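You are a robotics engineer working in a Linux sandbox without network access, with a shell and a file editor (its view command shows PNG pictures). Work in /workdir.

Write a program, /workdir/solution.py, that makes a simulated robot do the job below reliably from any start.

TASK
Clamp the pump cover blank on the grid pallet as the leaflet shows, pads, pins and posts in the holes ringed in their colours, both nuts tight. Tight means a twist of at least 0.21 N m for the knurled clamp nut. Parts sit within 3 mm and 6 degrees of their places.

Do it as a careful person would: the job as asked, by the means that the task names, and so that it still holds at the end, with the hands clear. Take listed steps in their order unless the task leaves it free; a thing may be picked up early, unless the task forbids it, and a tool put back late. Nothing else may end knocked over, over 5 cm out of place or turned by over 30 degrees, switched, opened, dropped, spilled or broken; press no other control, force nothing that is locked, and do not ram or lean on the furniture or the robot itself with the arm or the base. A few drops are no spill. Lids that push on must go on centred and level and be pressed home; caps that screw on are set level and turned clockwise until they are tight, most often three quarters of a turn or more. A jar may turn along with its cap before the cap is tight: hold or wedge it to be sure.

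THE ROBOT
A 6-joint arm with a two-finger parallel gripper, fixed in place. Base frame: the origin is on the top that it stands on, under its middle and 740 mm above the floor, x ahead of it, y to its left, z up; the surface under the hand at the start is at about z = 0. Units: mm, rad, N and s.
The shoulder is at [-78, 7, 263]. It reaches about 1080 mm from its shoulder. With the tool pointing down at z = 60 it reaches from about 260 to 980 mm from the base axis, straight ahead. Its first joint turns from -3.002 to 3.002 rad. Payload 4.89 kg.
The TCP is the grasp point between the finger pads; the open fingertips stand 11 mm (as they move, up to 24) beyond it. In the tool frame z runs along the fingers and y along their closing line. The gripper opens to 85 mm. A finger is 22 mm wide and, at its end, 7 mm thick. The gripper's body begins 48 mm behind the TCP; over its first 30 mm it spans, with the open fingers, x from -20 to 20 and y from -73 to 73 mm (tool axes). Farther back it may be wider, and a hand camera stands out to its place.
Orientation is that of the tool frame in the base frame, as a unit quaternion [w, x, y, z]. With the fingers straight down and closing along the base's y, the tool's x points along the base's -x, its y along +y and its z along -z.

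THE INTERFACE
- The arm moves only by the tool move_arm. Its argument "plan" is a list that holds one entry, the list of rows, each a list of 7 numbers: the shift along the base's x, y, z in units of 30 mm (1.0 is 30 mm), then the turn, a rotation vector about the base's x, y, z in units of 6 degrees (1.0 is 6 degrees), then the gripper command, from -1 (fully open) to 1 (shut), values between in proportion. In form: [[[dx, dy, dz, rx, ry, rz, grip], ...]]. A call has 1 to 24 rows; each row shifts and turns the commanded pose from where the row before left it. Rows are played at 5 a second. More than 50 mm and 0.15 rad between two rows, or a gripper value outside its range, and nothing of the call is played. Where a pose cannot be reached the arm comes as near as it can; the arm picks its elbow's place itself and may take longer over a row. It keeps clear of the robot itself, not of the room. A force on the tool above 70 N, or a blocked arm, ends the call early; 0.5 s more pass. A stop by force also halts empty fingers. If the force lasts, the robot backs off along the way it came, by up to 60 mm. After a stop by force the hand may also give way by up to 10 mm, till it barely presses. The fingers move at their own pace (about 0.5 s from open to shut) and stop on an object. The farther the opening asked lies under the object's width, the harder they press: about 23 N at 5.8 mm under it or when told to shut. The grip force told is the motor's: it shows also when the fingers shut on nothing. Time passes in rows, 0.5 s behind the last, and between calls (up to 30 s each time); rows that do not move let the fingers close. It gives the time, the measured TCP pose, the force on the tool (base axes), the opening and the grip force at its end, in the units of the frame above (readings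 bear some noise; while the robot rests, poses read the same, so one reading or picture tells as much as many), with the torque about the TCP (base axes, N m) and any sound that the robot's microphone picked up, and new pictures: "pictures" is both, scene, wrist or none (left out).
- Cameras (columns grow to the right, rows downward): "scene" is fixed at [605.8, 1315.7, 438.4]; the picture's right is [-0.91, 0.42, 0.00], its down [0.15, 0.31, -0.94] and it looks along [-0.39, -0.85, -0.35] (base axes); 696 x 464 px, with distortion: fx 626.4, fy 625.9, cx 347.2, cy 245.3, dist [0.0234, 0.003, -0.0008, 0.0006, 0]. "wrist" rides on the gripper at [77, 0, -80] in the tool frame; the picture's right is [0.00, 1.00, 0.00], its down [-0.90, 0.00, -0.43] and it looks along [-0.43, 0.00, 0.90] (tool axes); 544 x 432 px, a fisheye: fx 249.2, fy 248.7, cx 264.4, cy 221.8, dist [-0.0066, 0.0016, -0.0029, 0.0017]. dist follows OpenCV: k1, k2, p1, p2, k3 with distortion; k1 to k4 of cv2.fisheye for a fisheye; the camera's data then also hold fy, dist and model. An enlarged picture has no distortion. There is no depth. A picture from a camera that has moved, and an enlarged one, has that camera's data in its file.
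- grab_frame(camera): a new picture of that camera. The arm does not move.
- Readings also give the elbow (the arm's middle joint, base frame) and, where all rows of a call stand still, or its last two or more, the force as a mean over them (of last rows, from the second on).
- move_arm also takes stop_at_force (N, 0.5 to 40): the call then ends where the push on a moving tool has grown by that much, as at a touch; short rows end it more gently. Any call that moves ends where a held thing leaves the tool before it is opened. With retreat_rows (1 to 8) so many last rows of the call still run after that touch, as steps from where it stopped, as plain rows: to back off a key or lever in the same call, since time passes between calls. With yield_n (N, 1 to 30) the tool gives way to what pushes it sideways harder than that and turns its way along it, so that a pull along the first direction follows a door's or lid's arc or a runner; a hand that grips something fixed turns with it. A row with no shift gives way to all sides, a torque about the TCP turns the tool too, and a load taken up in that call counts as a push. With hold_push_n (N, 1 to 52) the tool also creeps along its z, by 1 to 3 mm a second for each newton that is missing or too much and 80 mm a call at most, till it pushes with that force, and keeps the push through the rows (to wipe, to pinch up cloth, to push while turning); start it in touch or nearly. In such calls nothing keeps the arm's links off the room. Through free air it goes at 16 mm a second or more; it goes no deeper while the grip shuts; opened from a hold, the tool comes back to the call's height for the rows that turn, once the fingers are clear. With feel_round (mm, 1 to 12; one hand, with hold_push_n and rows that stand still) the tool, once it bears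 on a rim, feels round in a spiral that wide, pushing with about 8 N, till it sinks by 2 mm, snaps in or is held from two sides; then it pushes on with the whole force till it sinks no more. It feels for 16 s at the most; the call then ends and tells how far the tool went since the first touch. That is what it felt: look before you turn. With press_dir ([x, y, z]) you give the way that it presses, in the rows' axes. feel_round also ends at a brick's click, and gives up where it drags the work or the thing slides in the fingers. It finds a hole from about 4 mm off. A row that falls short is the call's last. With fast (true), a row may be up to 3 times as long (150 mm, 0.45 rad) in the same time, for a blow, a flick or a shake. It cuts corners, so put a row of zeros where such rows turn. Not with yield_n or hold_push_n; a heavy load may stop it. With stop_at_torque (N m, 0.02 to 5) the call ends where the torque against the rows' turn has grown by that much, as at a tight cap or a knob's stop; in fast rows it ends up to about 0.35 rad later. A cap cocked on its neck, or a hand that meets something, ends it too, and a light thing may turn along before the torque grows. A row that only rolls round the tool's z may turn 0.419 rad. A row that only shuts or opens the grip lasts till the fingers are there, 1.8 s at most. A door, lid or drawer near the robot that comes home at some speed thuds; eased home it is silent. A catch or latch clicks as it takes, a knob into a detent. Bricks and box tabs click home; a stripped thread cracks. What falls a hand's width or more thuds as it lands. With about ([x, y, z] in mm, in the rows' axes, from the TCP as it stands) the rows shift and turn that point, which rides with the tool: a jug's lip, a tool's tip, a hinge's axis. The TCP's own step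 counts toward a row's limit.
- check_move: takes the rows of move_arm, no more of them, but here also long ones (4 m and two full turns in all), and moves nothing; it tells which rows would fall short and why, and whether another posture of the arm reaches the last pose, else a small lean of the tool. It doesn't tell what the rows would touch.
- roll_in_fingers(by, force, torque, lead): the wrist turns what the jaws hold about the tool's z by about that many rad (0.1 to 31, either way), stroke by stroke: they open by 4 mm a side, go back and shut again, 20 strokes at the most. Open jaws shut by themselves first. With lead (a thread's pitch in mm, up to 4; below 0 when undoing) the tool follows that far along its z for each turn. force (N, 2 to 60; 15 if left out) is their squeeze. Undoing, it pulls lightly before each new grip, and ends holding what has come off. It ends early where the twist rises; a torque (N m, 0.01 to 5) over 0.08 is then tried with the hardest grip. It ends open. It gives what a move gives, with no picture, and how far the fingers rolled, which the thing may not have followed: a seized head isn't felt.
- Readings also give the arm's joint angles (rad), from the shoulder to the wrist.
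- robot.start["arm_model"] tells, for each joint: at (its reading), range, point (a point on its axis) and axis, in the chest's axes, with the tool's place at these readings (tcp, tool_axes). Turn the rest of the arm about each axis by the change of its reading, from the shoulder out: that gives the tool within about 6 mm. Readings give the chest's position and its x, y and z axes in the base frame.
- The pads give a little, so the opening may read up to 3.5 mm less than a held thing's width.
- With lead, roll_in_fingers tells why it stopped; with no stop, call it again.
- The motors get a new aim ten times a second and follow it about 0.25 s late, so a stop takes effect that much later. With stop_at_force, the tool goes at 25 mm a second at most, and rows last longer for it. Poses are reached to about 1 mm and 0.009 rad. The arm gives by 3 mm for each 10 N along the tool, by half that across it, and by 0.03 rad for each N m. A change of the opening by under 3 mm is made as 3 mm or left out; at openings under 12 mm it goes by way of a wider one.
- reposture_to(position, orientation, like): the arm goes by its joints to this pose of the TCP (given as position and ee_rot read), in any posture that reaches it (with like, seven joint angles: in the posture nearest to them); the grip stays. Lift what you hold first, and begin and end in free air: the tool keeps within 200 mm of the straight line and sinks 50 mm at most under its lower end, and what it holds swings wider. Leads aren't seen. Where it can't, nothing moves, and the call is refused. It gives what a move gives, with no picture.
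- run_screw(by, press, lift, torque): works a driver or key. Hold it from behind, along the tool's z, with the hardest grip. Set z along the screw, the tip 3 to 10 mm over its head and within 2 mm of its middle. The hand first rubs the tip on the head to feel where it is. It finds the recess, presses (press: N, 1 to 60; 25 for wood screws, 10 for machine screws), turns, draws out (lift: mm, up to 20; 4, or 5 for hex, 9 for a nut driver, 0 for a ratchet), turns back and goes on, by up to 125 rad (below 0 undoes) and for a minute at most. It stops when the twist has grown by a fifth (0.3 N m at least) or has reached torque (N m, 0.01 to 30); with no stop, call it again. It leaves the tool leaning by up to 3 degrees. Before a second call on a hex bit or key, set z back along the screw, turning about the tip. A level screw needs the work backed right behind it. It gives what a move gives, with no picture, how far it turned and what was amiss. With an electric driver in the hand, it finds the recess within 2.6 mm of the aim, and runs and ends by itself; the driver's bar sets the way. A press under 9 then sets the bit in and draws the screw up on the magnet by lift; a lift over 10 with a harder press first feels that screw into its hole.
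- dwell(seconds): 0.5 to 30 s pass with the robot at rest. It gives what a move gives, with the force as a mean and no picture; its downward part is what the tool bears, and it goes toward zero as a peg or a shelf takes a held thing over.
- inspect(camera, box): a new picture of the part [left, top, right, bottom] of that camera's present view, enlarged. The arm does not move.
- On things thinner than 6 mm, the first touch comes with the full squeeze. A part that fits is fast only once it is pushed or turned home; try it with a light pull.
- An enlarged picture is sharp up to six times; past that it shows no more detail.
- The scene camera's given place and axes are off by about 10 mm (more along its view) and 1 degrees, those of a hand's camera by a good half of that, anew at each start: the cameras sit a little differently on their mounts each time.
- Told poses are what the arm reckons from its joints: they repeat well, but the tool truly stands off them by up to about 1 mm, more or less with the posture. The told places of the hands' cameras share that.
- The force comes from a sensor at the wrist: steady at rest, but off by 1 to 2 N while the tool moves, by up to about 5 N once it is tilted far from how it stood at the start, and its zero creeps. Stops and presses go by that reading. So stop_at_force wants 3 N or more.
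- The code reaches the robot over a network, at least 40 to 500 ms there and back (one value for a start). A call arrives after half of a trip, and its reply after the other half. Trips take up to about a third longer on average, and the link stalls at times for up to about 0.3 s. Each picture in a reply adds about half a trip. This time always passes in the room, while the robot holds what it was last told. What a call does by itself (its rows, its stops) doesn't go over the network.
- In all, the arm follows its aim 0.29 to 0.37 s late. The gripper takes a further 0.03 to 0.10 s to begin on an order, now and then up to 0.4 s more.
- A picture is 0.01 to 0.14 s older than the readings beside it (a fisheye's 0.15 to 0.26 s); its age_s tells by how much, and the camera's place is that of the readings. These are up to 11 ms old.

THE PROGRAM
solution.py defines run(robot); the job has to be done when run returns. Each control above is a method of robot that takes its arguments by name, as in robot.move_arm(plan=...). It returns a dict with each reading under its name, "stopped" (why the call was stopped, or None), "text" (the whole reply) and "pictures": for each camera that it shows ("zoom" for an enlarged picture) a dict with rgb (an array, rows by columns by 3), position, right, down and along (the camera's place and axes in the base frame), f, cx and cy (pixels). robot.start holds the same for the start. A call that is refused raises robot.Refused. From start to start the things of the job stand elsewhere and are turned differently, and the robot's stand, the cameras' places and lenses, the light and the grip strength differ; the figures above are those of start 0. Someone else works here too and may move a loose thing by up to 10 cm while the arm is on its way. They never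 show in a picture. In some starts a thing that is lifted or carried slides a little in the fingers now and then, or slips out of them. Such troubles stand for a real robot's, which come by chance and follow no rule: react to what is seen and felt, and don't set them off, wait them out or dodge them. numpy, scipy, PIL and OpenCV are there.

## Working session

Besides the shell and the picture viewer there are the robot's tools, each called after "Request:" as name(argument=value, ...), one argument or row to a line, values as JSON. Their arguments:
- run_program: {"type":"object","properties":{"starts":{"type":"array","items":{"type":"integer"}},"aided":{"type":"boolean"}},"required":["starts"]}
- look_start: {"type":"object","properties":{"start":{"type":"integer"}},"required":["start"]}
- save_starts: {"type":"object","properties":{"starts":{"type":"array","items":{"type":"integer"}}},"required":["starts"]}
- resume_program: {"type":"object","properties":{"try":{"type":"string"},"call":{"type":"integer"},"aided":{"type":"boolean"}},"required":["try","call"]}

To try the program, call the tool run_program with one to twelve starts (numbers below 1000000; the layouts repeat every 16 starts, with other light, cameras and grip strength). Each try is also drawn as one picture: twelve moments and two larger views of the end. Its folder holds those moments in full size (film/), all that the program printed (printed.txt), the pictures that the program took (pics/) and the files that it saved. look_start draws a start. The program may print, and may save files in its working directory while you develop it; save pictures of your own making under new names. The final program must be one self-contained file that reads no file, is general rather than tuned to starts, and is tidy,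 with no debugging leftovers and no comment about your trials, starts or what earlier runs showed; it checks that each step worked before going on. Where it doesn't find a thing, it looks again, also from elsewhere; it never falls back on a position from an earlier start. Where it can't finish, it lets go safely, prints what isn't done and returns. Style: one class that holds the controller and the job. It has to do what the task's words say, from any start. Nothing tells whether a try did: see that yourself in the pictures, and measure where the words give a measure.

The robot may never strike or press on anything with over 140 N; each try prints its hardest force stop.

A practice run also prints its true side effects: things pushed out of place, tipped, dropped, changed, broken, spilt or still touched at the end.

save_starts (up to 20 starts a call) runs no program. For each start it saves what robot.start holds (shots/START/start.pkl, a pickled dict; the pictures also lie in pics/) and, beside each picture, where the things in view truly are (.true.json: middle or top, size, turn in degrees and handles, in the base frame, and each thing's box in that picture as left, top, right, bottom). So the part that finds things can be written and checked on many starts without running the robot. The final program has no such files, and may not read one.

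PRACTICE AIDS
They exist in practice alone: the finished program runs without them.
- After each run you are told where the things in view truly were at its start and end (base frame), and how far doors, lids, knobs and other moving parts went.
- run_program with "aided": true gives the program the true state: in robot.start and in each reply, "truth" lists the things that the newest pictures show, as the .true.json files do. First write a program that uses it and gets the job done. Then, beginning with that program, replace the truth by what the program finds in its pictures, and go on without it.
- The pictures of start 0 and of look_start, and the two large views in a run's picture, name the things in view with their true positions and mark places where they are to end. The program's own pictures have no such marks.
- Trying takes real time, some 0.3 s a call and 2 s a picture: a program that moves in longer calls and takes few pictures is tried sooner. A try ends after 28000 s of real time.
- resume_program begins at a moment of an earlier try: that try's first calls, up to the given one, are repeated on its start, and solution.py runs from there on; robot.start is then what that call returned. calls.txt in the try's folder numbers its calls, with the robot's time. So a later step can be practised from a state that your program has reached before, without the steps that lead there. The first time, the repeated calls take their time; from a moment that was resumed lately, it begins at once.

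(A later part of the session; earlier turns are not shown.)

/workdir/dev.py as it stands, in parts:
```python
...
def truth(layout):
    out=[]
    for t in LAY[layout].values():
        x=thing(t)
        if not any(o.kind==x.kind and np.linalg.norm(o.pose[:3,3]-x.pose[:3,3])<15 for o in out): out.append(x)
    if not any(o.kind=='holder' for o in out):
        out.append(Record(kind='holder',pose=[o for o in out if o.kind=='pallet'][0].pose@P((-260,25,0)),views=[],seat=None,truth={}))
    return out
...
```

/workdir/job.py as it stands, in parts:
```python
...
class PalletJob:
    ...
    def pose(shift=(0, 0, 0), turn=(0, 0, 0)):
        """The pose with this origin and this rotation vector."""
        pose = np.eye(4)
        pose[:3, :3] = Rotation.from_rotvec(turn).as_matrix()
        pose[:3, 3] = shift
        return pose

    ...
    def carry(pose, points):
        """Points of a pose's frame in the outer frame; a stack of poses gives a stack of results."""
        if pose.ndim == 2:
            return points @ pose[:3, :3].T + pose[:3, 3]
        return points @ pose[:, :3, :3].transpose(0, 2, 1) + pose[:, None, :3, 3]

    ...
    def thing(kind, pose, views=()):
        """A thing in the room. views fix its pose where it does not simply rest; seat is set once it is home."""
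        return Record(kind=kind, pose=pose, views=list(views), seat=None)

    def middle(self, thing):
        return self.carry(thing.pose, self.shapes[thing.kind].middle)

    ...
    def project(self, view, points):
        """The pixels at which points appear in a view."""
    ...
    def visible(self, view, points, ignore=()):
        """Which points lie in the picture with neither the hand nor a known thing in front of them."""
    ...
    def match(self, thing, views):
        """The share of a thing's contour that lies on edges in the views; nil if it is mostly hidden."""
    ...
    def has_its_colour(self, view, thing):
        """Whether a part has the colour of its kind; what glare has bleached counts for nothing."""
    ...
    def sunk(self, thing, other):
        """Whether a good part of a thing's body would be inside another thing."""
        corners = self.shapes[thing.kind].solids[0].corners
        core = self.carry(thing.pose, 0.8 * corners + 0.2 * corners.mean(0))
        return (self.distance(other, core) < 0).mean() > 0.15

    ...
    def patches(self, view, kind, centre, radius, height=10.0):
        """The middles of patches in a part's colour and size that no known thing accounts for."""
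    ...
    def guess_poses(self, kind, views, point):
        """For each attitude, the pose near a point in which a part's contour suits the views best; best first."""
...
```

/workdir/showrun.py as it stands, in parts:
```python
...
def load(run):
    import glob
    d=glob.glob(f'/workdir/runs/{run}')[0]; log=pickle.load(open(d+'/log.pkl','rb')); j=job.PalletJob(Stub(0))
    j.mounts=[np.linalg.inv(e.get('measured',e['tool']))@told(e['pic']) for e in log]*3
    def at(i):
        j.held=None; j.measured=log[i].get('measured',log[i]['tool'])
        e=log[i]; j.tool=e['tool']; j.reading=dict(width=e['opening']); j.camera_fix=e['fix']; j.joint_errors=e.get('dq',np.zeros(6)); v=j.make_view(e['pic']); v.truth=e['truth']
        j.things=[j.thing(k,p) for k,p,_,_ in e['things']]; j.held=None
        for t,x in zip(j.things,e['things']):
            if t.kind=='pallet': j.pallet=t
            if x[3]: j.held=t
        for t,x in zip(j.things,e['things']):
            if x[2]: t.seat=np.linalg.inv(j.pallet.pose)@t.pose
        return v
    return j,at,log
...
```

View /workdir/t.png

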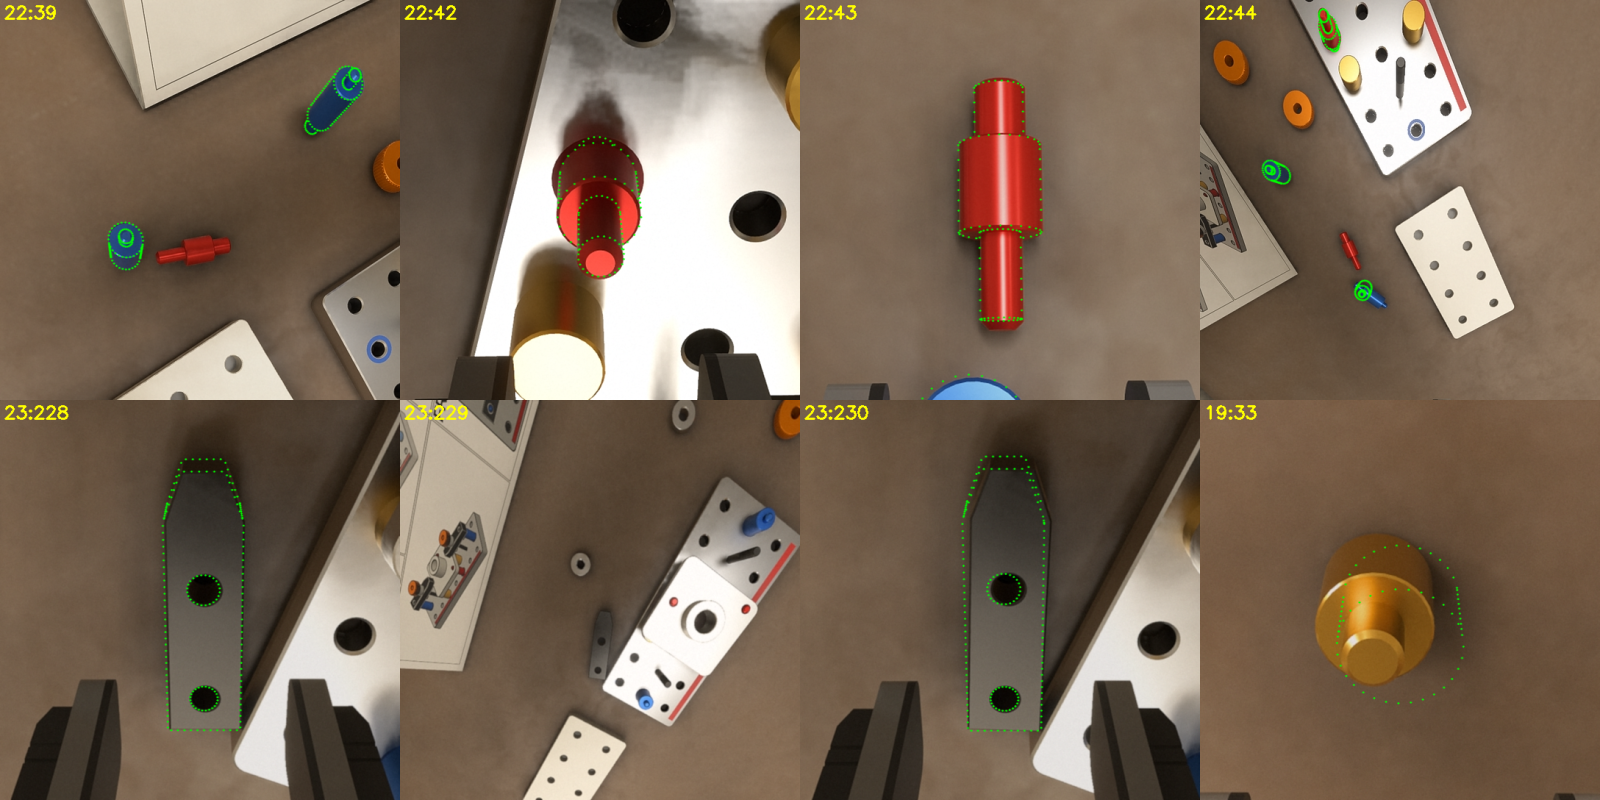

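```bash
cd /workdir && cat > t_dbg.py <<'E'
from t_loc import *
run,kind,i=sys.argv[1],sys.argv[2],int(sys.argv[3])
j,at,log=load(run); V=[at(k) for k in (i-2,i-1,i)]
tr=[t for t in log[i]['truth'] if NAMES.get(t['name'])==kind]
A=np.zeros((3,3)); b=np.zeros(3)
for v in V:
    d=v.camera[:3,:3]@[(272-v.lens['cx'])/v.lens['f'],(272-v.lens['cy'])/v.lens['f'],1]; d/=np.linalg.norm(d); M=np.eye(3)-np.outer(d,d); A+=M; b+=M@v.camera[:3,3]
p=np.linalg.solve(A,b); tr=min(tr,key=lambda t:np.linalg.norm(t['centre']-p)); c=np.array(tr['centre']); print(p,c,tr['tilt'])
G=j.guess_poses(kind,V,p); n=0
for r,g in enumerate(G[:200]):
    t=j.thing(kind,g,V); e=np.linalg.norm(j.middle(t)-c)
    if e<15:
        tl=np.degrees(np.arccos(g[2,2].clip(-1,1))); m=j.fit(t,V,job.FREE,reaches=(4,3,3,2,1.5,1,.7))
        print(r,'e%.0f tilt%.0f'%(e,tl),'-> m%.2f'%m,j.middle(t)-c,np.degrees(np.arccos(t.pose[2,2].clip(-1,1))).round(),'sunk',[o.kind for o in j.things if j.sunk(t,o)],[o.kind for o in j.things if j.sunk(o,t)],'col',[j.has_its_colour(v,t) for v in V], [round(j.match(t,[v]),2) for v in V]); n+=1
        if n>7: break
E
python3 t_dbg.py 022_start23 blank 69; python3 - <<'E'
import sys; sys.path.insert(0,'/workdir')
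from showrun import *
np.set_printoptions(precision=1,suppress=True,linewidth=200)
for r,i,c in ('022_start18',28,(538,-368,10.)),:
    j,at,log=load(r); v=at(i); c=np.array(c)
    L=[t for t in j.things if t.kind=='leaflet'][0]; Lt=[t for t in truth(2) if t.kind=='leaflet'][0]
    print(j.carry(np.linalg.inv(L.pose),c),j.carry(np.linalg.inv(Lt.pose),c),j.visible(v,c[None]),j.patches(v,'pad',c,100))
    q=j.project(v,c).astype(int); med=np.median(v.image[::8,::8],axis=(0,1)); print(v.image[q[1],q[0]]-med, v.image[q[1]-25,q[0]]-med)
    for k,e in enumerate(log):
        if k>28 and k%3==1: 
            v=at(k); d=v.camera[:3,:3]@[(272-v.lens['cx'])/v.lens['f'],(272-v.lens['cy'])/v.lens['f'],1]; print(k,np.linalg.norm((v.camera[:3,3]-d*(v.camera[2,3]-25)/d[2]-c)[:2]).round(),end='; ')
import glob
print()
for d in sorted(glob.glob('/workdir/runs/02[0-2]*')):
    log=pickle.load(open(d+'/log.pkl','rb')); n=int(d.split('start')[1])%16
    L=[p for k,p,_,_ in log[-1]['things'] if k=='leaflet'][0]; t=[t for t in log[-1]['truth']+log[1]['truth'] if 'leaflet' in t['name']]
    if t: rel=np.linalg.inv(thing(t[0]).pose)@L; print(n,rel[[0,2],3],np.degrees(np.arctan2(rel[2,0],rel[0,0])).round(1),end=' | ')
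E
```

```text
[ 453.96 -230.2    30.67] [ 444. -221.   66.] 37
0 e4 tilt33 -> m0.38 [0.78 0.27 0.7 ] 35.0 sunk [] [] col [True, True, True] [0.35, 0.4, 0.4]
1 e4 tilt33 -> m0.29 [0.84 0.09 1.82] 34.0 sunk [] [] col [True, True, True] [0.32, 0.31, 0.26]
2 e2 tilt33 -> m0.34 [ 1.06  1.53 -0.57] 32.0 sunk [] [] col [True, True, True] [0.32, 0.34, 0.37]
3 e5 tilt21 -> m0.19 [2.89 0.13 2.19] 22.0 sunk [] ['pad'] col [True, True, True] [0.23, 0.16, 0.18]
4 e5 tilt30 -> m0.15 [ 0.89 -1.72  3.05] 30.0 sunk [] [] col [True, True, True] [0.13, 0.17, 0.16]
5 e4 tilt33 -> m0.33 [ 1.17 -0.01  0.89] 35.0 sunk [] [] col [True, True, True] [0.31, 0.32, 0.36]
6 e4 tilt30 -> m0.28 [ 0.89  3.07 -1.29] 30.0 sunk [] [] col [True, True, True] [0.24, 0.24, 0.35]
7 e6 tilt41 -> m0.24 [ 0.56  0.07 -5.75] 43.0 sunk [] [] col [True, True, True] [0.26, 0.29, 0.17]
[-112.    10.     7.3] [-107.8   10.     8.8] [ True] []
[ 0.6 -0.1  0.2] [ 0.2 -0.1 -0.1]
31 136.0; 34 136.0; 37 65.0; 40 384.0; 43 311.0; 46 16.0; 49 69.0; 52 51.0; 55 16.0; 58 52.0; 61 295.0; 64 303.0; 67 310.0; 70 60.0; 73 300.0; 76 52.0; 79 16.0; 82 280.0; 85 292.0; 88 52.0; 91 292.0; 94 301.0; 97 309.0; 100 59.0; 
1 [ 6.8 -7.2] 0.5 | 11 [ 5.5 14.2] -3.5 | 15 [-0.5 -2.7] 0.1 | 3 [10.9 13.3] -0.0 | 7 [ 4.5 -1.4] 0.0 | 9 [-1.8  5.5] 0.5 | 0 [ -1.7 -12.5] -0.1 | 4 [-2.6 -1.1] 0.6 | 5 [1.6 0.9] -0.0 | 8 [ 4.3 -2.2] 0.3 | 9 [ -1.9 -12.8] 0.2 | 15 [13.5  3.7] -4.4 | 2 [4.2 1.8] 0.2 | 3 [7.9 5.8] -0.2 | 6 [ 0.1 -0.1] -0.9 | 
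```

```bash
cd /workdir && ls && cat build.sh && wc -l src/*.py
```

```text
__pycache__
bound.pkl
build.sh
cal.pkl
cal1.py
cal5.pkl
cand.pkl
dev.py
dev_solution.py
devlib.py
drop_solution.py
e1.py
e2.py
ed.py
feat.pkl
job.py
job_v1.py
kin.py
lay.png
layouts.pkl
m_scene0.png
m_scene1.png
m_wrist0.png
m_wrist1.png
meas.py
pics
prepall.py
probe_an.py
runs
shots
showlog.py
showrun.py
solution.py
src
src_v1
start0
t.png
t2.png
t3.py
t4.py
t_aside.py
t_b.py
t_cal.py
t_cal2.py
t_cal3.py
t_cal4.py
t_cal5.py
t_cal6.py
t_cand.py
t_dbg.py
t_dim.py
t_err.py
t_ex.py
t_feat.py
t_feat2.py
t_feat3.py
t_grip.py
t_hold.py
t_loc.py
t_nut.py
t_plan.py
t_scan.py
t_slide.py
t_survey.py
t_v.py
tr.sh
tracer.py
vis0.py
#!/bin/sh
cd /workdir && cat src/*.py > job.py && python3 -c "import job" && wc -l job.py
   85 src/00_head.py
  175 src/10_geometry.py
  216 src/20_arm.py
  104 src/30_camera.py
  101 src/40_fit.py
  345 src/50_detect.py
  344 src/60_handle.py
  108 src/70_job.py
    3 src/99_tail.py
 1481 total
```

```bash
cd /workdir && cat src/00_head.py src/10_geometry.py
```

```text
"""Clamps the pump cover blank on the grid pallet, step by step as the leaflet shows.

All things are found with the hand camera, by fitting their outlines to the edges in its pictures.
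Poses are 4 x 4 matrices in the base frame (mm). A part's frame lies in the middle of its foot.
"""
from itertools import product
from types import SimpleNamespace as Record

import cv2
import numpy as np
from scipy.fft import fft2, ifft2
from scipy.ndimage import gaussian_filter1d
from scipy.optimize import least_squares
from scipy.spatial.transform import Rotation

UP = np.array([0.0, 0.0, 1.0])

# The arm: its shoulder, its links, and the joint ranges in which it keeps off its own mast.
SHOULDER = np.array([60.0, 0.0, 263.0])
UPPER_ARM, FOREARM, SIDE_STEP, WRIST, HAND = 425.0, 392.0, 134.0, 100.0, 242.3
JOINTS_LOW = np.array([-1.82, -0.60, 0.25, -1.00, 0.35, -2.95])
JOINTS_HIGH = np.array([2.40, 1.80, 2.76, 4.60, 2.80, 2.95])
FULL_OPENING = 85.0
BACK_OFF = 70.0  # how far from a part the hand stops for a last look
FLOOR = 45.0  # what lies on the table is crossed at least this high, known or not
HOVER = 100.0  # how high a part's foot is when it comes over the pallet
DETOUR = 3.0  # the cost of setting a part down to take it afresh

# The pallet's frame has x along its grid of holes and y away from its red stripe.
PITCH, DECK = 35.0, 18.0
RINGS = {"pad": [(-1, 1), (-1, -1), (1, 0)], "pin": [(0, 1), (1, -1)], "post": [(-3, 0), (3, 0)]}
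STUDS, STUD_TOP = (-70.0, 70.0), 84.0
PEGS = tuple(RINGS)
ROUND = PEGS + ("washer", "nut")
THINGS = {"pad": 3, "pin": 2, "blank": 1, "post": 2, "arm": 2, "washer": 2, "nut": 2, "holder": 1}

# The parts in the leaflet's order. width: where the fingers take it; tips: how high over its foot they
# end; seat: the height of its foot when it is home; entry: how far it goes in on the way there;
# slack: how far short of its seat it may seem to be when it is let go.
PARTS = {
    "pad": Record(width=20, tips=15.5, seat=6, entry=12, slack=6.5),
    "pin": Record(width=16, tips=15.5, seat=6, entry=12, slack=6.5),
    "blank": Record(width=40, tips=16, seat=38, entry=16, slack=5),
    "post": Record(width=18, tips=23, seat=6, entry=12, slack=6.5),
    "arm": Record(width=22, tips=3, seat=50, entry=34, slack=4),
    "washer": Record(width=22, tips=2.3, seat=66, entry=18, slack=6),
    "nut": Record(width=30, tips=3, seat=76, entry=8, slack=11),
}
NUT_TORQUE, THREAD_LEAD = 0.3, 1.25

# Colours are complex numbers, log(red / green) + j log(green / blue); a hue is the angle of one.
HUES = {"pad": 1.29, "nut": 1.08, "pin": 0.17, "post": 3.96}
TABLE_COLOUR = 0.12 + 0.12j

# How the pallet is viewed: distance, slant, side, the tool's yaw, and the line of sight in the tool's axes.
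PALLET_VIEWS = (
    (330, 0, 0, -2.4, (-0.1, 0)), (220, 0, 0, -1.6, (-0.6, 0)), (250, 0.4, 3.1, -1.5, (-0.1, 0)),
    (220, 0, 0, -0.8, (-0.1, 0.45)), (330, 0, 0, 0, (-0.1, -0.4)), (250, 0.4, 1.2, 0, (-0.1, 0)),
    (250, 0.4, 0, 0.5, (-0.1, 0)), (200, 0, 0, 0.8, (-0.1, 0)), (330, 0, 0, 0.8, (-0.5, 0)),
    (330, 0, 0, 1.6, (-0.1, 0.4)), (250, 0.4, -1.2, 2, (-0.1, 0)), (220, 0, 0, 2.4, (-0.1, -0.45)),
)

# How far a fit may move a thing that rests on a known surface: mm along x, y, z, then rad about them.
RESTING = (10, 10, 0.3, 0.001, 0.001, 0.2)
FREE = (10, 10, 10, 0.3, 0.3, 0.3)


class PalletJob:
    """The controller and the job."""

    def __init__(self, robot):
        self.robot = robot
        self.shapes = self.make_shapes()
        self.things = [self.thing("stand", np.eye(4))]
        self.pallet = None
        self.held = None
        self.lost = None
        self.refuted = []
        self.mounts = []
        self.camera_fix = np.eye(4)
        self.joint_errors = np.zeros(6)
        self.opening = FULL_OPENING
        self.note(robot.start)
        self.make_view(robot.start["pictures"]["wrist"])

    # ------------------------------------------------------------------ geometry

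    @staticmethod
    def pose(shift=(0, 0, 0), turn=(0, 0, 0)):
        """The pose with this origin and this rotation vector."""
        pose = np.eye(4)
        pose[:3, :3] = Rotation.from_rotvec(turn).as_matrix()
        pose[:3, 3] = shift
        return pose

    @staticmethod
    def carry(pose, points):
        """Points of a pose's frame in the outer frame; a stack of poses gives a stack of results."""
        if pose.ndim == 2:
            return points @ pose[:3, :3].T + pose[:3, 3]
        return points @ pose[:, :3, :3].transpose(0, 2, 1) + pose[:, None, :3, 3]

    @staticmethod
    def shifted(pose, shift):
        moved = pose.copy()
        moved[..., :3, 3] += shift
        return moved

    @staticmethod
    def turn_between(start, end):
        return Rotation.from_matrix(end[:3, :3] @ start[:3, :3].T).as_rotvec()

    def hand_down(self, place, yaw, lean=0.0):
        """A tool pose that points down, turned by yaw and leaned about its closing line."""
        return self.pose(place, yaw * UP) @ self.pose(turn=(0, np.pi + lean, 0))

    @staticmethod
    def outline(corners, radius, spacing=2.0):
        """Points and outward normals round a convex polygon (anticlockwise) grown by radius."""
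        corners = np.array(corners, float).reshape(-1, 2)
        sides = np.roll(corners, -1, axis=0) - corners
        facing = np.arctan2(-sides[:, 0], sides[:, 1])
        points, angles = [], []
        for corner, side, before, after in zip(corners, sides, np.roll(facing, 1), facing):
            sweep = (after - before) % (2 * np.pi) or 2 * np.pi
            count = max(round(sweep * radius / spacing), 24 * (len(corners) == 1))
            arc = before + sweep * (np.arange(count) + 0.5) / max(count, 1)
            count = round(np.linalg.norm(side) / spacing)
            along = (np.arange(count) + 0.5) / max(count, 1)
            points += [np.tile(corner, (len(arc), 1)), corner + along[:, None] * side]
            angles += [arc, np.full(count, after)]
        angles = np.concatenate(angles)
        normals = np.c_[np.cos(angles), np.sin(angles)]
        return np.vstack(points) + radius * normals, normals

    def prism(self, outline, low, high):
        """A convex solid: its outline and heights, and the planes that bound it."""
        points, normals = outline
        sides = np.unique(np.c_[normals, 0 * points[:, 0], (points * normals).sum(1)].round(4), axis=0)
        planes = np.vstack([sides, [0, 0, 1, high], [0, 0, -1, -low]])
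        corners = np.vstack([np.c_[points, np.full(len(points), z)] for z in (low, high)])
        return Record(points=points, normals=normals, low=low, high=high, planes=planes, corners=corners)

    def cylinder(self, radius, low, high, x=0.0, y=0.0):
        return self.prism(self.outline([x, y], radius), low, high)

    def block(self, xs, ys, zs, radius=0.0, spacing=3.0):
        left, right, near, far = xs[0] + radius, xs[1] - radius, ys[0] + radius, ys[1] - radius
        corners = [(left, near), (right, near), (right, far), (left, far)]
        return self.prism(self.outline(corners, radius, spacing), *zs)

    def make_shapes(self):
        """Every kind of thing as convex solids, its body first, with the holes and rings on them as marks."""
        cylinder, block = self.cylinder, self.block

        def shape(solids, marks=(), berth=1.0, **more):
            corners = np.vstack([solid.corners for solid in solids])
            middle = (corners.min(0) + corners.max(0)) / 2
            size = np.linalg.norm(corners - middle, axis=1).max()
            return Record(solids=solids, marks=marks, berth=berth, corners=corners, middle=middle,
                          size=size, **more)

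        def ring(radius, z, x=0.0, y=0.0):
            return cylinder(radius, z, z, x, y)

        def bore(radius, z, x=0.0):
            return [ring(radius, 0, x), ring(radius, z, x)]

        deck = [ring(5.15, DECK, i * PITCH, j * PITCH) for i in range(-3, 4) for j in (-1, 0, 1)
                if (abs(i), j) != (2, 0)]
        deck += [ring(9.3, DECK, i * PITCH, j * PITCH) for places in RINGS.values() for i, j in places]
        deck += [block((-115, 115), (-53.6, -47.2), (DECK, DECK))]
        arm = self.outline([(-40, -11), (26, -11), (40, -6), (40, 6), (26, 11), (-40, 11)], 0)
        wedge = self.outline([(-96.5, 0), (96.5, 0), (38.5, 265)], 0, 10)
        wall = block((105, 400), (0, 1500), (-1500, 1500), spacing=150)
        return {
            "stand": shape([block((-150, 150), (-213, 128), (60, 100), spacing=50),
                            cylinder(115, 0, 60), cylinder(80, 100, 330, *SHOULDER[:2])], berth=8),
            "leaflet": shape([self.prism(wedge, -210, 210), wall], berth=12),
            "pallet": shape([block((-124.5, 124.5), (-57.5, 51.5), (0.5, DECK), 5)]
                            + [cylinder(4, DECK, STUD_TOP, x) for x in STUDS], deck, face=DECK),
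            "holder": shape([block((-85, 85), (-45, 45), (0, 17), 5)],
                            [ring(5.2, 17, x, y) for x in (-63, -21, 21, 63) for y in (-23, 23)], face=17),
            "pad": shape([cylinder(9.9, 12.6, 31.9), cylinder(4.9, 1, 12.6)], face=31.9),
            "pin": shape([cylinder(7.95, 12.6, 29.9), cylinder(4.8, 1, 12.6), cylinder(3.95, 29.9, 46.5)],
                         face=29.9),
            "post": shape([cylinder(8.95, 12.5, 43.9), cylinder(4.85, 1, 12.5), cylinder(3.5, 43.9, 50.5)],
                          face=43.9),
            "blank": shape([block((-45, 45), (-48, 48), (0, 11.8), 8), cylinder(19.85, 11.8, 33.9)],
                           [ring(10.8, 33.9), ring(4.2, 11.8, 0, 35), ring(4.2, 11.8, 35, -35)], face=11.8),
            "arm": shape([self.prism(arm, 0, 16)], bore(4.6, 16, 6) + bore(4.1, 16, -29), face=16),
            "washer": shape([cylinder(10.9, 0, 9.7)], bore(4.4, 9.7), face=9.7),
            "nut": shape([cylinder(15, 3, 13.5), cylinder(9, 0, 3)], bore(4.3, 13.5), face=13.5),
        }

    @staticmethod
    def thing(kind, pose, views=()):
        """A thing in the room. views fix its pose where it does not simply rest; seat is set once it is home."""
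        return Record(kind=kind, pose=pose, views=list(views), seat=None)

    def middle(self, thing):
        return self.carry(thing.pose, self.shapes[thing.kind].middle)

    def lowest(self, thing):
        return self.carry(thing.pose, self.shapes[thing.kind].corners)[:, 2].min()

    def look_alikes(self, thing):
        """The poses in which a part takes up about the same room as in its own, which comes first."""
        turns = {"blank": np.outer((1, 2, 3), np.pi / 2 * UP), "arm": [np.pi * UP],
                 "pad": [(np.pi, 0, 0)], "nut": [(np.pi, 0, 0)]}.get(thing.kind, [])
        middle = self.shapes[thing.kind].middle
        return [thing.pose] + [thing.pose @ self.pose(middle, turn) @ self.pose(-middle) for turn in turns]

    def distance(self, thing, points):
        """How far the points are from a thing; negative inside it."""
        local = self.carry(np.linalg.inv(thing.pose), points)
        nearest = np.full(points.shape[:-1], np.inf)
        for solid in self.shapes[thing.kind].solids:
            beyond = local @ solid.planes[:, :3].T - solid.planes[:, 3]
            aside, along = beyond[..., :-2].max(-1), beyond[..., -2:].max(-1)
            outside = np.hypot(aside.clip(0), along.clip(0))
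            nearest = np.minimum(nearest, outside + np.maximum(aside, along).clip(max=0))
        return nearest

    @staticmethod
    def hidden(solids, points, eye, grown=-0.15):
        """Which points have one of the solids between them and the eye."""
        hidden = np.zeros(len(points), bool)
        for solid in solids:
            gap = solid.planes[:, 3] + grown - points @ solid.planes[:, :3].T
            rate = (eye - points) @ solid.planes[:, :3].T
            leaving = rate > -1e-9
            share = gap / np.where(leaving, rate.clip(1e-9), rate)
            hidden |= np.where(leaving, 0, share).max(1) < np.where(leaving, share, 1).min(1)
        return hidden

    def contour(self, kind, pose, eye):
        """Points and tangents of the edges that a thing shows to the eye, and which of them are marks."""
        shape = self.shapes[kind]
        eye = self.carry(np.linalg.inv(pose), eye)
        rims, points, tangents = [], [], []
        for solid in shape.solids:
            facing = ((eye[:2] - solid.points) * solid.normals).sum(1)
            front = facing > 0
            for z, face_seen in (solid.low, eye[2] < solid.low), (solid.high, eye[2] > solid.high):
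                rims.append((solid.points[front | face_seen], solid.normals[front | face_seen], z))
            for i in np.flatnonzero(front != np.roll(front, 1)):
                if solid.normals[i] @ solid.normals[i - 1] > 0.9:
                    z = np.arange(solid.low + 1, solid.high - 0.5, 2.0)
                    grazed = solid.points[i if abs(facing[i]) < abs(facing[i - 1]) else i - 1]
                    points.append(np.c_[np.tile(grazed, (len(z), 1)), z])
                    tangents.append(np.tile(UP, (len(z), 1)))
        for rim, normals, z in rims + [(mark.points, mark.normals, mark.high) for mark in shape.marks]:
            points.append(np.c_[rim, np.full(len(rim), z)])
            tangents.append(np.c_[-normals[:, 1], normals[:, 0], np.zeros(len(rim))])
        points, tangents = np.vstack(points), np.vstack(tangents)
        shown = ~self.hidden(shape.solids, points, eye)
        marks = np.arange(len(points))[::-1] < sum(len(mark.points) for mark in shape.marks)
        return self.carry(pose, points[shown]), tangents[shown] @ pose[:3, :3].T, marks[shown]
```

```bash
cd /workdir && cat src/20_arm.py src/30_camera.py
```

```text
    # ------------------------------------------------------------------ the arm and its room

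    @staticmethod
    def joints(tools):
        """The joint angles for a stack of tool poses; not a number where there are none."""
        x, y, z = (tools[:, :3, i] for i in range(3))
        wrist = tools[:, :3, 3] - HAND * z - SHOULDER
        with np.errstate(invalid="ignore", divide="ignore"):
            pan = np.arctan2(wrist[:, 1], wrist[:, 0]) - np.arcsin(SIDE_STEP / np.hypot(*wrist[:, :2].T))
            ahead = np.c_[np.cos(pan), np.sin(pan), 0 * pan]
            left = np.cross(UP, ahead)
            back = np.cross(left, z)
            back /= np.linalg.norm(back, axis=1, keepdims=True)
            out, up = ((wrist + WRIST * back) * ahead).sum(1), (wrist + WRIST * back)[:, 2]
            elbow = np.arccos((out ** 2 + up ** 2 - UPPER_ARM ** 2 - FOREARM ** 2) / (2 * UPPER_ARM * FOREARM))
        lift = np.arctan2(out, up) - np.arctan2(FOREARM * np.sin(elbow), UPPER_ARM + FOREARM * np.cos(elbow))
        pitch = lift + elbow + np.arctan2(-back[:, 2], -(back * ahead).sum(1))
        swing = np.arccos((z * left).sum(1).clip(-1, 1))
        return np.c_[pan, lift, elbow, pitch, swing, np.arctan2(-(y * back).sum(1), (x * back).sum(1))]

    @staticmethod
    def posture(joints):
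        """The tool poses for a stack of joint angles, with the places of the arm's links."""
        pan, lift, elbow, pitch, swing, roll = joints.T[:, :, None]
        ahead = np.hstack([np.cos(pan), np.sin(pan), 0 * pan])
        left = np.cross(UP, ahead)
        bend = SHOULDER + UPPER_ARM * (np.sin(lift) * ahead + np.cos(lift) * UP)
        forearm = bend + FOREARM * (np.sin(lift + elbow) * ahead + np.cos(lift + elbow) * UP)
        back = -np.cos(pitch - lift - elbow) * ahead - np.sin(pitch - lift - elbow) * UP
        wrist = forearm + SIDE_STEP * left - WRIST * back
        z = np.cos(swing) * left + np.sin(swing) * np.cross(back, left)
        x = np.cos(roll) * back + np.sin(roll) * np.cross(z, back)
        tools = np.tile(np.eye(4), (len(joints), 1, 1))
        tools[:, :3] = np.stack([x, np.cross(z, x), z, wrist + HAND * z], axis=2)
        links = [wrist, wrist + 0.5 * WRIST * back, wrist + WRIST * back, forearm + 0.5 * SIDE_STEP * left]
        links += [forearm + share * (bend - forearm) for share in (0, 0.2, 0.4)]
        return Record(tools=tools, links=np.stack(links, axis=1), left=left, bend=bend)

    @staticmethod
    def fingertip(opening):
        """How far the fingertips stand beyond the TCP at this opening."""
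        return 11 + 57.15 * (np.sqrt(1 - (opening / 114.3 - 0.094) ** 2) - 0.76)

    def hand_balls(self, opening):
        """The hand as balls (x, y, z, radius) in the tool frame."""
        tip, half = self.fingertip(opening), opening / 2
        balls = [(0, 0, z, 42) for z in (-115, -150, -190)]
        balls += [(0, 0, -70, 24), (84, 0, -88, 27), (50, 0, -105, 20), (-42, 0, -86, 22), (-42, 0, -105, 22)]
        for side in -1, 1:
            balls += [(x, side * (half + 3.5), tip - z, 3.7) for x in (-8, -3, 3, 8) for z in (3.2, 9, 15)]
            balls += [(x, side * (half + 7), tip - z, 7.5) for x in (-4, 4) for z in (23, 33)]
            balls += [(x, side * (half + 14), tip - z, 14.5) for x in (-6, 6) for z in (50, 66)]
            balls += [(0, side * (half / 2 + 14), -75, 24)]
        return np.array(balls)

    def room(self, tools, opening, ignore=(), load=None, floor=0.0):
        """The least gap (mm, up to 30) round the arm at each tool pose; negative where it cannot be.

        load holds points of a carried part in the tool frame.
        """
        joints = self.joints(tools)
        valid = ((joints > JOINTS_LOW) & (joints < JOINTS_HIGH)).all(1)
        room = np.full(len(tools), -100.0)
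        if not valid.any():
            return room
        arm, balls = self.posture(joints[valid]), self.hand_balls(opening)
        if load is not None:
            balls = np.vstack([balls, np.c_[load, np.full(len(load), 2.0)]])
        centres = np.concatenate([self.carry(tools[valid], balls[:, :3]), arm.links], axis=1)
        radii = np.r_[balls[:, 3], np.full(arm.links.shape[1], 60.0)]
        heights = centres[..., 2] - radii - floor
        gaps = np.minimum(30.0, np.where(radii < 5, 4 * heights, heights) - 4)
        for thing in self.things:
            if not any(thing is other for other in (self.held, *ignore)):
                shape = self.shapes[thing.kind]
                middle = self.carry(thing.pose, shape.middle)
                near = np.linalg.norm(centres - middle, axis=2) < shape.size + radii + shape.berth + 30
                gap = self.distance(thing, centres[near]) - radii[np.nonzero(near)[1]] - shape.berth
                gaps[near] = np.minimum(gaps[near], gap)
        for start, end in ((SHOULDER + 0 * arm.left, SHOULDER + 160 * arm.left),
                           (SHOULDER + 138 * arm.left, arm.bend + 138 * arm.left)):
            link, offsets = (end - start)[:, None], centres[:, :len(balls) + 1] - start[:, None]
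            share = ((offsets * link).sum(2) / (link ** 2).sum(2)).clip(0, 1)
            gap = np.linalg.norm(offsets - share[..., None] * link, axis=2) - radii[:len(balls) + 1] - 75
            gaps[:, :len(balls) + 1] = np.minimum(gaps[:, :len(balls) + 1], gap)
        room[valid] = gaps.min(1)
        return room

    def room_along(self, starts, shifts, opening, ignore=(), load=None):
        """The least room on straight moves that begin at a stack of tool poses."""
        steps = int(np.linalg.norm(shifts, axis=-1).max() / 15) + 2
        room = np.full(len(starts), 30.0)
        for share in np.linspace(0, 1, steps):
            free = room > -5
            moved = self.shifted(starts, share * shifts)[free]
            room[free] = np.minimum(room[free], self.room(moved, opening, ignore, load))
        return room

    def load_points(self, kind, grip):
        """A sparse set of points on a part that sits in the hand at the pose grip."""
        corners = self.shapes[kind].corners
        return self.carry(grip, corners[::len(corners) // 40 + 1])

    def effort(self, tools, start=None):
        """How far the joints have to turn to get to each tool pose."""
        start = self.joints((self.tool if start is None else start)[None])
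        return np.nan_to_num(abs(self.joints(tools) - start) @ [2, 1, 1, 1, 1, 0.5], nan=20)

    # ------------------------------------------------------------------ moving

    def true_pose(self, reckoned):
        """Where the tool truly is when the arm reckons it at this pose."""
        joints = self.joints(reckoned[None])
        return reckoned if np.isnan(joints).any() else self.posture(joints + self.joint_errors).tools[0]

    def note(self, reading):
        """Takes over a reading of the robot."""
        w, x, y, z = reading["ee_rot"]
        self.reading = reading
        self.measured = self.pose(reading["position"], Rotation.from_quat([x, y, z, w]).as_rotvec())
        self.put_tool(self.true_pose(self.measured))
        return reading

    def put_tool(self, pose):
        self.tool = pose
        if self.held:
            self.held.pose = pose @ self.held.grip

    def arrived(self, goal):
        """Whether the tool is at the goal. A reading is noisier than a move, so one that agrees is passed over."""
        miss = np.linalg.norm((self.tool - goal)[:3, 3]) + 100 * np.linalg.norm(self.turn_between(self.tool, goal))
        if miss < 2.5:
            self.put_tool(goal)
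        return miss < 9

    def row(self, shift=(0, 0, 0), turn=(0, 0, 0)):
        grip = 1 - 2 * self.opening / FULL_OPENING
        return [float(value) for value in (*np.divide(shift, 30), *np.degrees(turn) / 6, grip)]

    def rows(self, poses, step):
        """The rows that lead from where the tool is through the poses, in steps of at most step mm."""
        rows = []
        for start, end in zip([self.tool, *poses], poses):
            shift, turn = end[:3, 3] - start[:3, 3], self.turn_between(start, end)
            count = int(max(np.linalg.norm(shift) / step, np.linalg.norm(turn) / 0.14)) + 1
            rows += [self.row(shift / count, turn / count)] * count
        return rows

    def play(self, rows, **options):
        """Plays rows and tells whether a stop ended them early."""
        for first in range(0, len(rows), 24):
            if self.note(self.robot.move_arm(plan=[rows[first:first + 24]], **options))["stopped"]:
                return True
        return False

    def move(self, *poses, step=45.0):
        """Goes through the poses in free air and checks that the tool has arrived."""
        if self.play(self.rows(poses, step) + [self.row()]) or not self.arrived(poses[-1]):
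            raise RuntimeError(f"a move ended early: {self.reading['stopped'] or 'out of reach'}")

    def touch(self, goal, force):
        """Goes slowly toward a pose and tells whether the tool met something on the way."""
        return self.play(self.rows([goal], 3.0), stop_at_force=force) or not self.arrived(goal)

    def set_opening(self, opening):
        self.opening = float(min(opening, FULL_OPENING))
        self.play([self.row()] * 5)

    def accepted(self, poses):
        """Asks the robot whether it can go through the poses without meeting itself."""
        poses = [poses[i] for i in np.unique(np.linspace(0, len(poses) - 1, 24).round().astype(int))]
        rows = [self.row(end[:3, 3] - start[:3, 3], self.turn_between(start, end))
                for start, end in zip([self.tool, *poses], poses)]
        return "would fall short" not in self.robot.check_move(plan=[rows])["text"]

    def sweep(self, start, end):
        """The tool poses on the way from start to end with all joints turning evenly."""
        first, last = self.joints(np.array([start, end]))
        if np.isnan(first + last).any():
            return None
        count = int(max(np.linalg.norm(end[:3, 3] - start[:3, 3]) / 25, abs(last - first).max() / 0.1)) + 1
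        return self.posture(np.linspace(first, last, count + 1)[1:]).tools

    def route(self, goal, then=()):
        """A free way to the goal, or None: back off, cross over, come in. then is to follow it."""
        load = self.held and self.load_points(self.held.kind, self.held.grip)
        opening = self.reading["width"]
        ends = self.room(np.array([self.tool, goal]), opening, load=load)
        asked = 0
        for lifts in sorted(product((0, 60, 130, 220, 320), repeat=2), key=sum):
            for slant in 0, 1, 2:
                out, over = (self.shifted(end, lift * (UP - slant * (UP + end[:3, 2])))
                             for end, lift in zip((self.tool, goal), lifts))
                legs = [self.sweep(self.tool, out), self.sweep(out, over), self.sweep(over, goal)]
                if any(leg is None for leg in legs):
                    continue
                first, middle, last = (self.room(leg, opening, load=load, floor=floor).min()
                                       for leg, floor in zip(legs, (0, FLOOR, 0)))
                if first > min(ends[0] - 1, 5) and middle > 10 and last > np.clip(ends[1] - 1, 0, 5):
                    way = list(np.vstack(legs))
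                    if self.accepted(way + list(then)):
                        return way
                    asked += 1
                    if asked == 2:
                        return None
        return None

    def travel(self, goals, then=lambda index: ()):
        """Goes to the first of the goals that has a free way to it, and gives its index."""
        for index, goal in enumerate(goals[:24]):
            way = self.route(goal, then(index))
            if way is not None:
                self.move(*way)
                return index
        raise RuntimeError("no free way leads there")

    # ------------------------------------------------------------------ taking pictures

    @staticmethod
    def squared(pose):
        """The nearest pose with truly square axes."""
        u, _, v = np.linalg.svd(pose[:3, :3])
        return np.vstack([np.c_[u @ v, pose[:3, 3]], [0, 0, 0, 1]])

    def make_view(self, picture):
        """A picture with its camera's data, as log brightness and two log colour ratios.

        The camera's told place is steadier than a reading, so the tool's pose is taken from it.
        """
        told = self.squared(np.array([picture[key] for key in ("right", "down", "along", "position")]).T)
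        self.mounts.append(np.linalg.inv(self.measured) @ told)
        self.camera_mount = self.squared(np.mean(self.mounts, axis=0))
        logs = np.log(cv2.GaussianBlur(picture["rgb"].astype(np.float32), (0, 0), 0.8) + 12)
        image = np.dstack([logs.mean(2), logs[..., 0] - logs[..., 1], logs[..., 1] - logs[..., 2]])
        view = Record(image=image, lens=picture, told=told, mount=self.camera_mount, opening=self.reading["width"])
        self.place_view(view)
        self.put_tool(view.tool)
        return view

    def place_view(self, view):
        """Works out where the tool and the camera truly stood for a view."""
        view.tool = self.true_pose(view.told @ np.linalg.inv(view.mount))
        view.camera = view.tool @ view.mount @ self.camera_fix

    def project(self, view, points):
        """The pixels at which points appear in a view."""
        local = self.carry(np.linalg.inv(view.camera), points)
        lens = view.lens
        if lens.get("model") == "fisheye":
            aside = np.hypot(local[..., :1], local[..., 1:2]).clip(1e-9)
            angle = np.arctan2(aside, local[..., 2:]).clip(max=1.4)
            scale = angle * np.polyval([*lens["dist"][3::-1], 1], angle ** 2) / aside
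        else:
            scale = 1 / local[..., 2:].clip(1e-3)
        return local[..., :2] * scale * [lens["f"], lens.get("fy", lens["f"])] + [lens["cx"], lens["cy"]]

    def hand_solids(self, opening):
        tip, half = self.fingertip(opening), opening / 2
        solids = [self.block((-25, 25), (-half - 30, half + 30), (-200, -45), spacing=50)]
        for side in -1, 1:
            solids.append(self.block((-11, 11), sorted((side * half, side * (half + 12))), (-60, tip), spacing=9))
            solids.append(self.block((-20, 20), sorted((side * (half + 2), side * (half + 30))), (-60, tip - 38),
                                     spacing=20))
        return solids

    def visible(self, view, points, ignore=()):
        """Which points lie in the picture with neither the hand nor a known thing in front of them."""
        pixels, eye = self.project(view, points), view.camera[:3, 3]
        shown = ((pixels > 4) & (pixels < np.array(view.image.shape[1::-1]) - 5)).all(1)
        screens = [(view.tool, self.hand_solids(view.opening))]
        screens += [(thing.pose, self.shapes[thing.kind].solids) for thing in self.things
                    if not any(thing is other for other in ignore)]
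        for pose, solids in screens:
            inverse = np.linalg.inv(pose)
            shown[shown] = ~self.hidden(solids, self.carry(inverse, points[shown]), self.carry(inverse, eye))
        return shown

    def wide_view(self):
        return self.make_view(self.robot.grab_frame(camera="wrist")["pictures"]["wrist"])

    def close_view(self, point, radius):
        """An enlarged picture of what lies within radius of a point."""
        lens = self.robot.start["pictures"]["wrist"]
        whole = Record(camera=self.tool @ self.camera_mount @ self.camera_fix, lens=lens)
        size = np.array(lens["rgb"].shape[1::-1])
        half = lens["f"] * np.arctan(radius / np.linalg.norm(point - whole.camera[:3, 3]))
        half = int(np.clip(half, 46, 150))
        left, top = (self.project(whole, point) - half).clip(0, size - 2 * half).astype(int).tolist()
        box = [left, top, left + 2 * half, top + 2 * half]
        return self.make_view(self.robot.inspect(camera="wrist", box=box)["pictures"]["zoom"])

    def look_at(self, point, distance, radius, slant=0.0, bearing=None, yaw=None, ray=(-0.1, 0, 1)):
        """Brings the camera to that distance from a point and takes a close view of it.

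        It looks as nearly as it can at the given slant from straight down, toward the given bearing,
        and with the tool at the given yaw. ray is the line of sight in the tool's axes.
        """
        yaws = np.arange(12) * np.pi / 6
        leans = [(0.0, 0.0)] + list(product((0.2, 0.4, 0.6, 0.8), yaws))
        tools, costs = [], []
        for lean, toward in leans:
            tilt = self.pose(turn=lean * np.array([np.sin(toward), -np.cos(toward), 0]))
            cost = 10 * abs(lean - slant) + (0 if bearing is None else 4 * (1 - np.cos(toward - bearing)))
            for spin in yaws:
                tools.append(tilt @ self.hand_down((0, 0, 0), spin))
                costs.append(cost + (0 if yaw is None else 6 * (1 - np.cos(spin - yaw))))
        tools = np.array(tools)
        sight = self.camera_mount[:3, 3] + distance * np.divide(ray, np.linalg.norm(ray))
        tools[:, :3, 3] = point - tools[:, :3, :3] @ sight
        eyes = (tools @ self.camera_mount)[:, :3, 3]
        usable = self.room(tools, self.reading["width"]) > 15
        for thing in self.things:
            if thing.kind in ("stand", "leaflet"):
                inverse = np.linalg.inv(thing.pose)
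                usable &= ~self.hidden(self.shapes[thing.kind].solids, self.carry(inverse, eyes),
                                       self.carry(inverse, point), grown=0)
        order = np.argsort(costs + 0.5 * self.effort(tools))
        self.travel(tools[order[usable[order]]])
        return self.close_view(point, radius)
```

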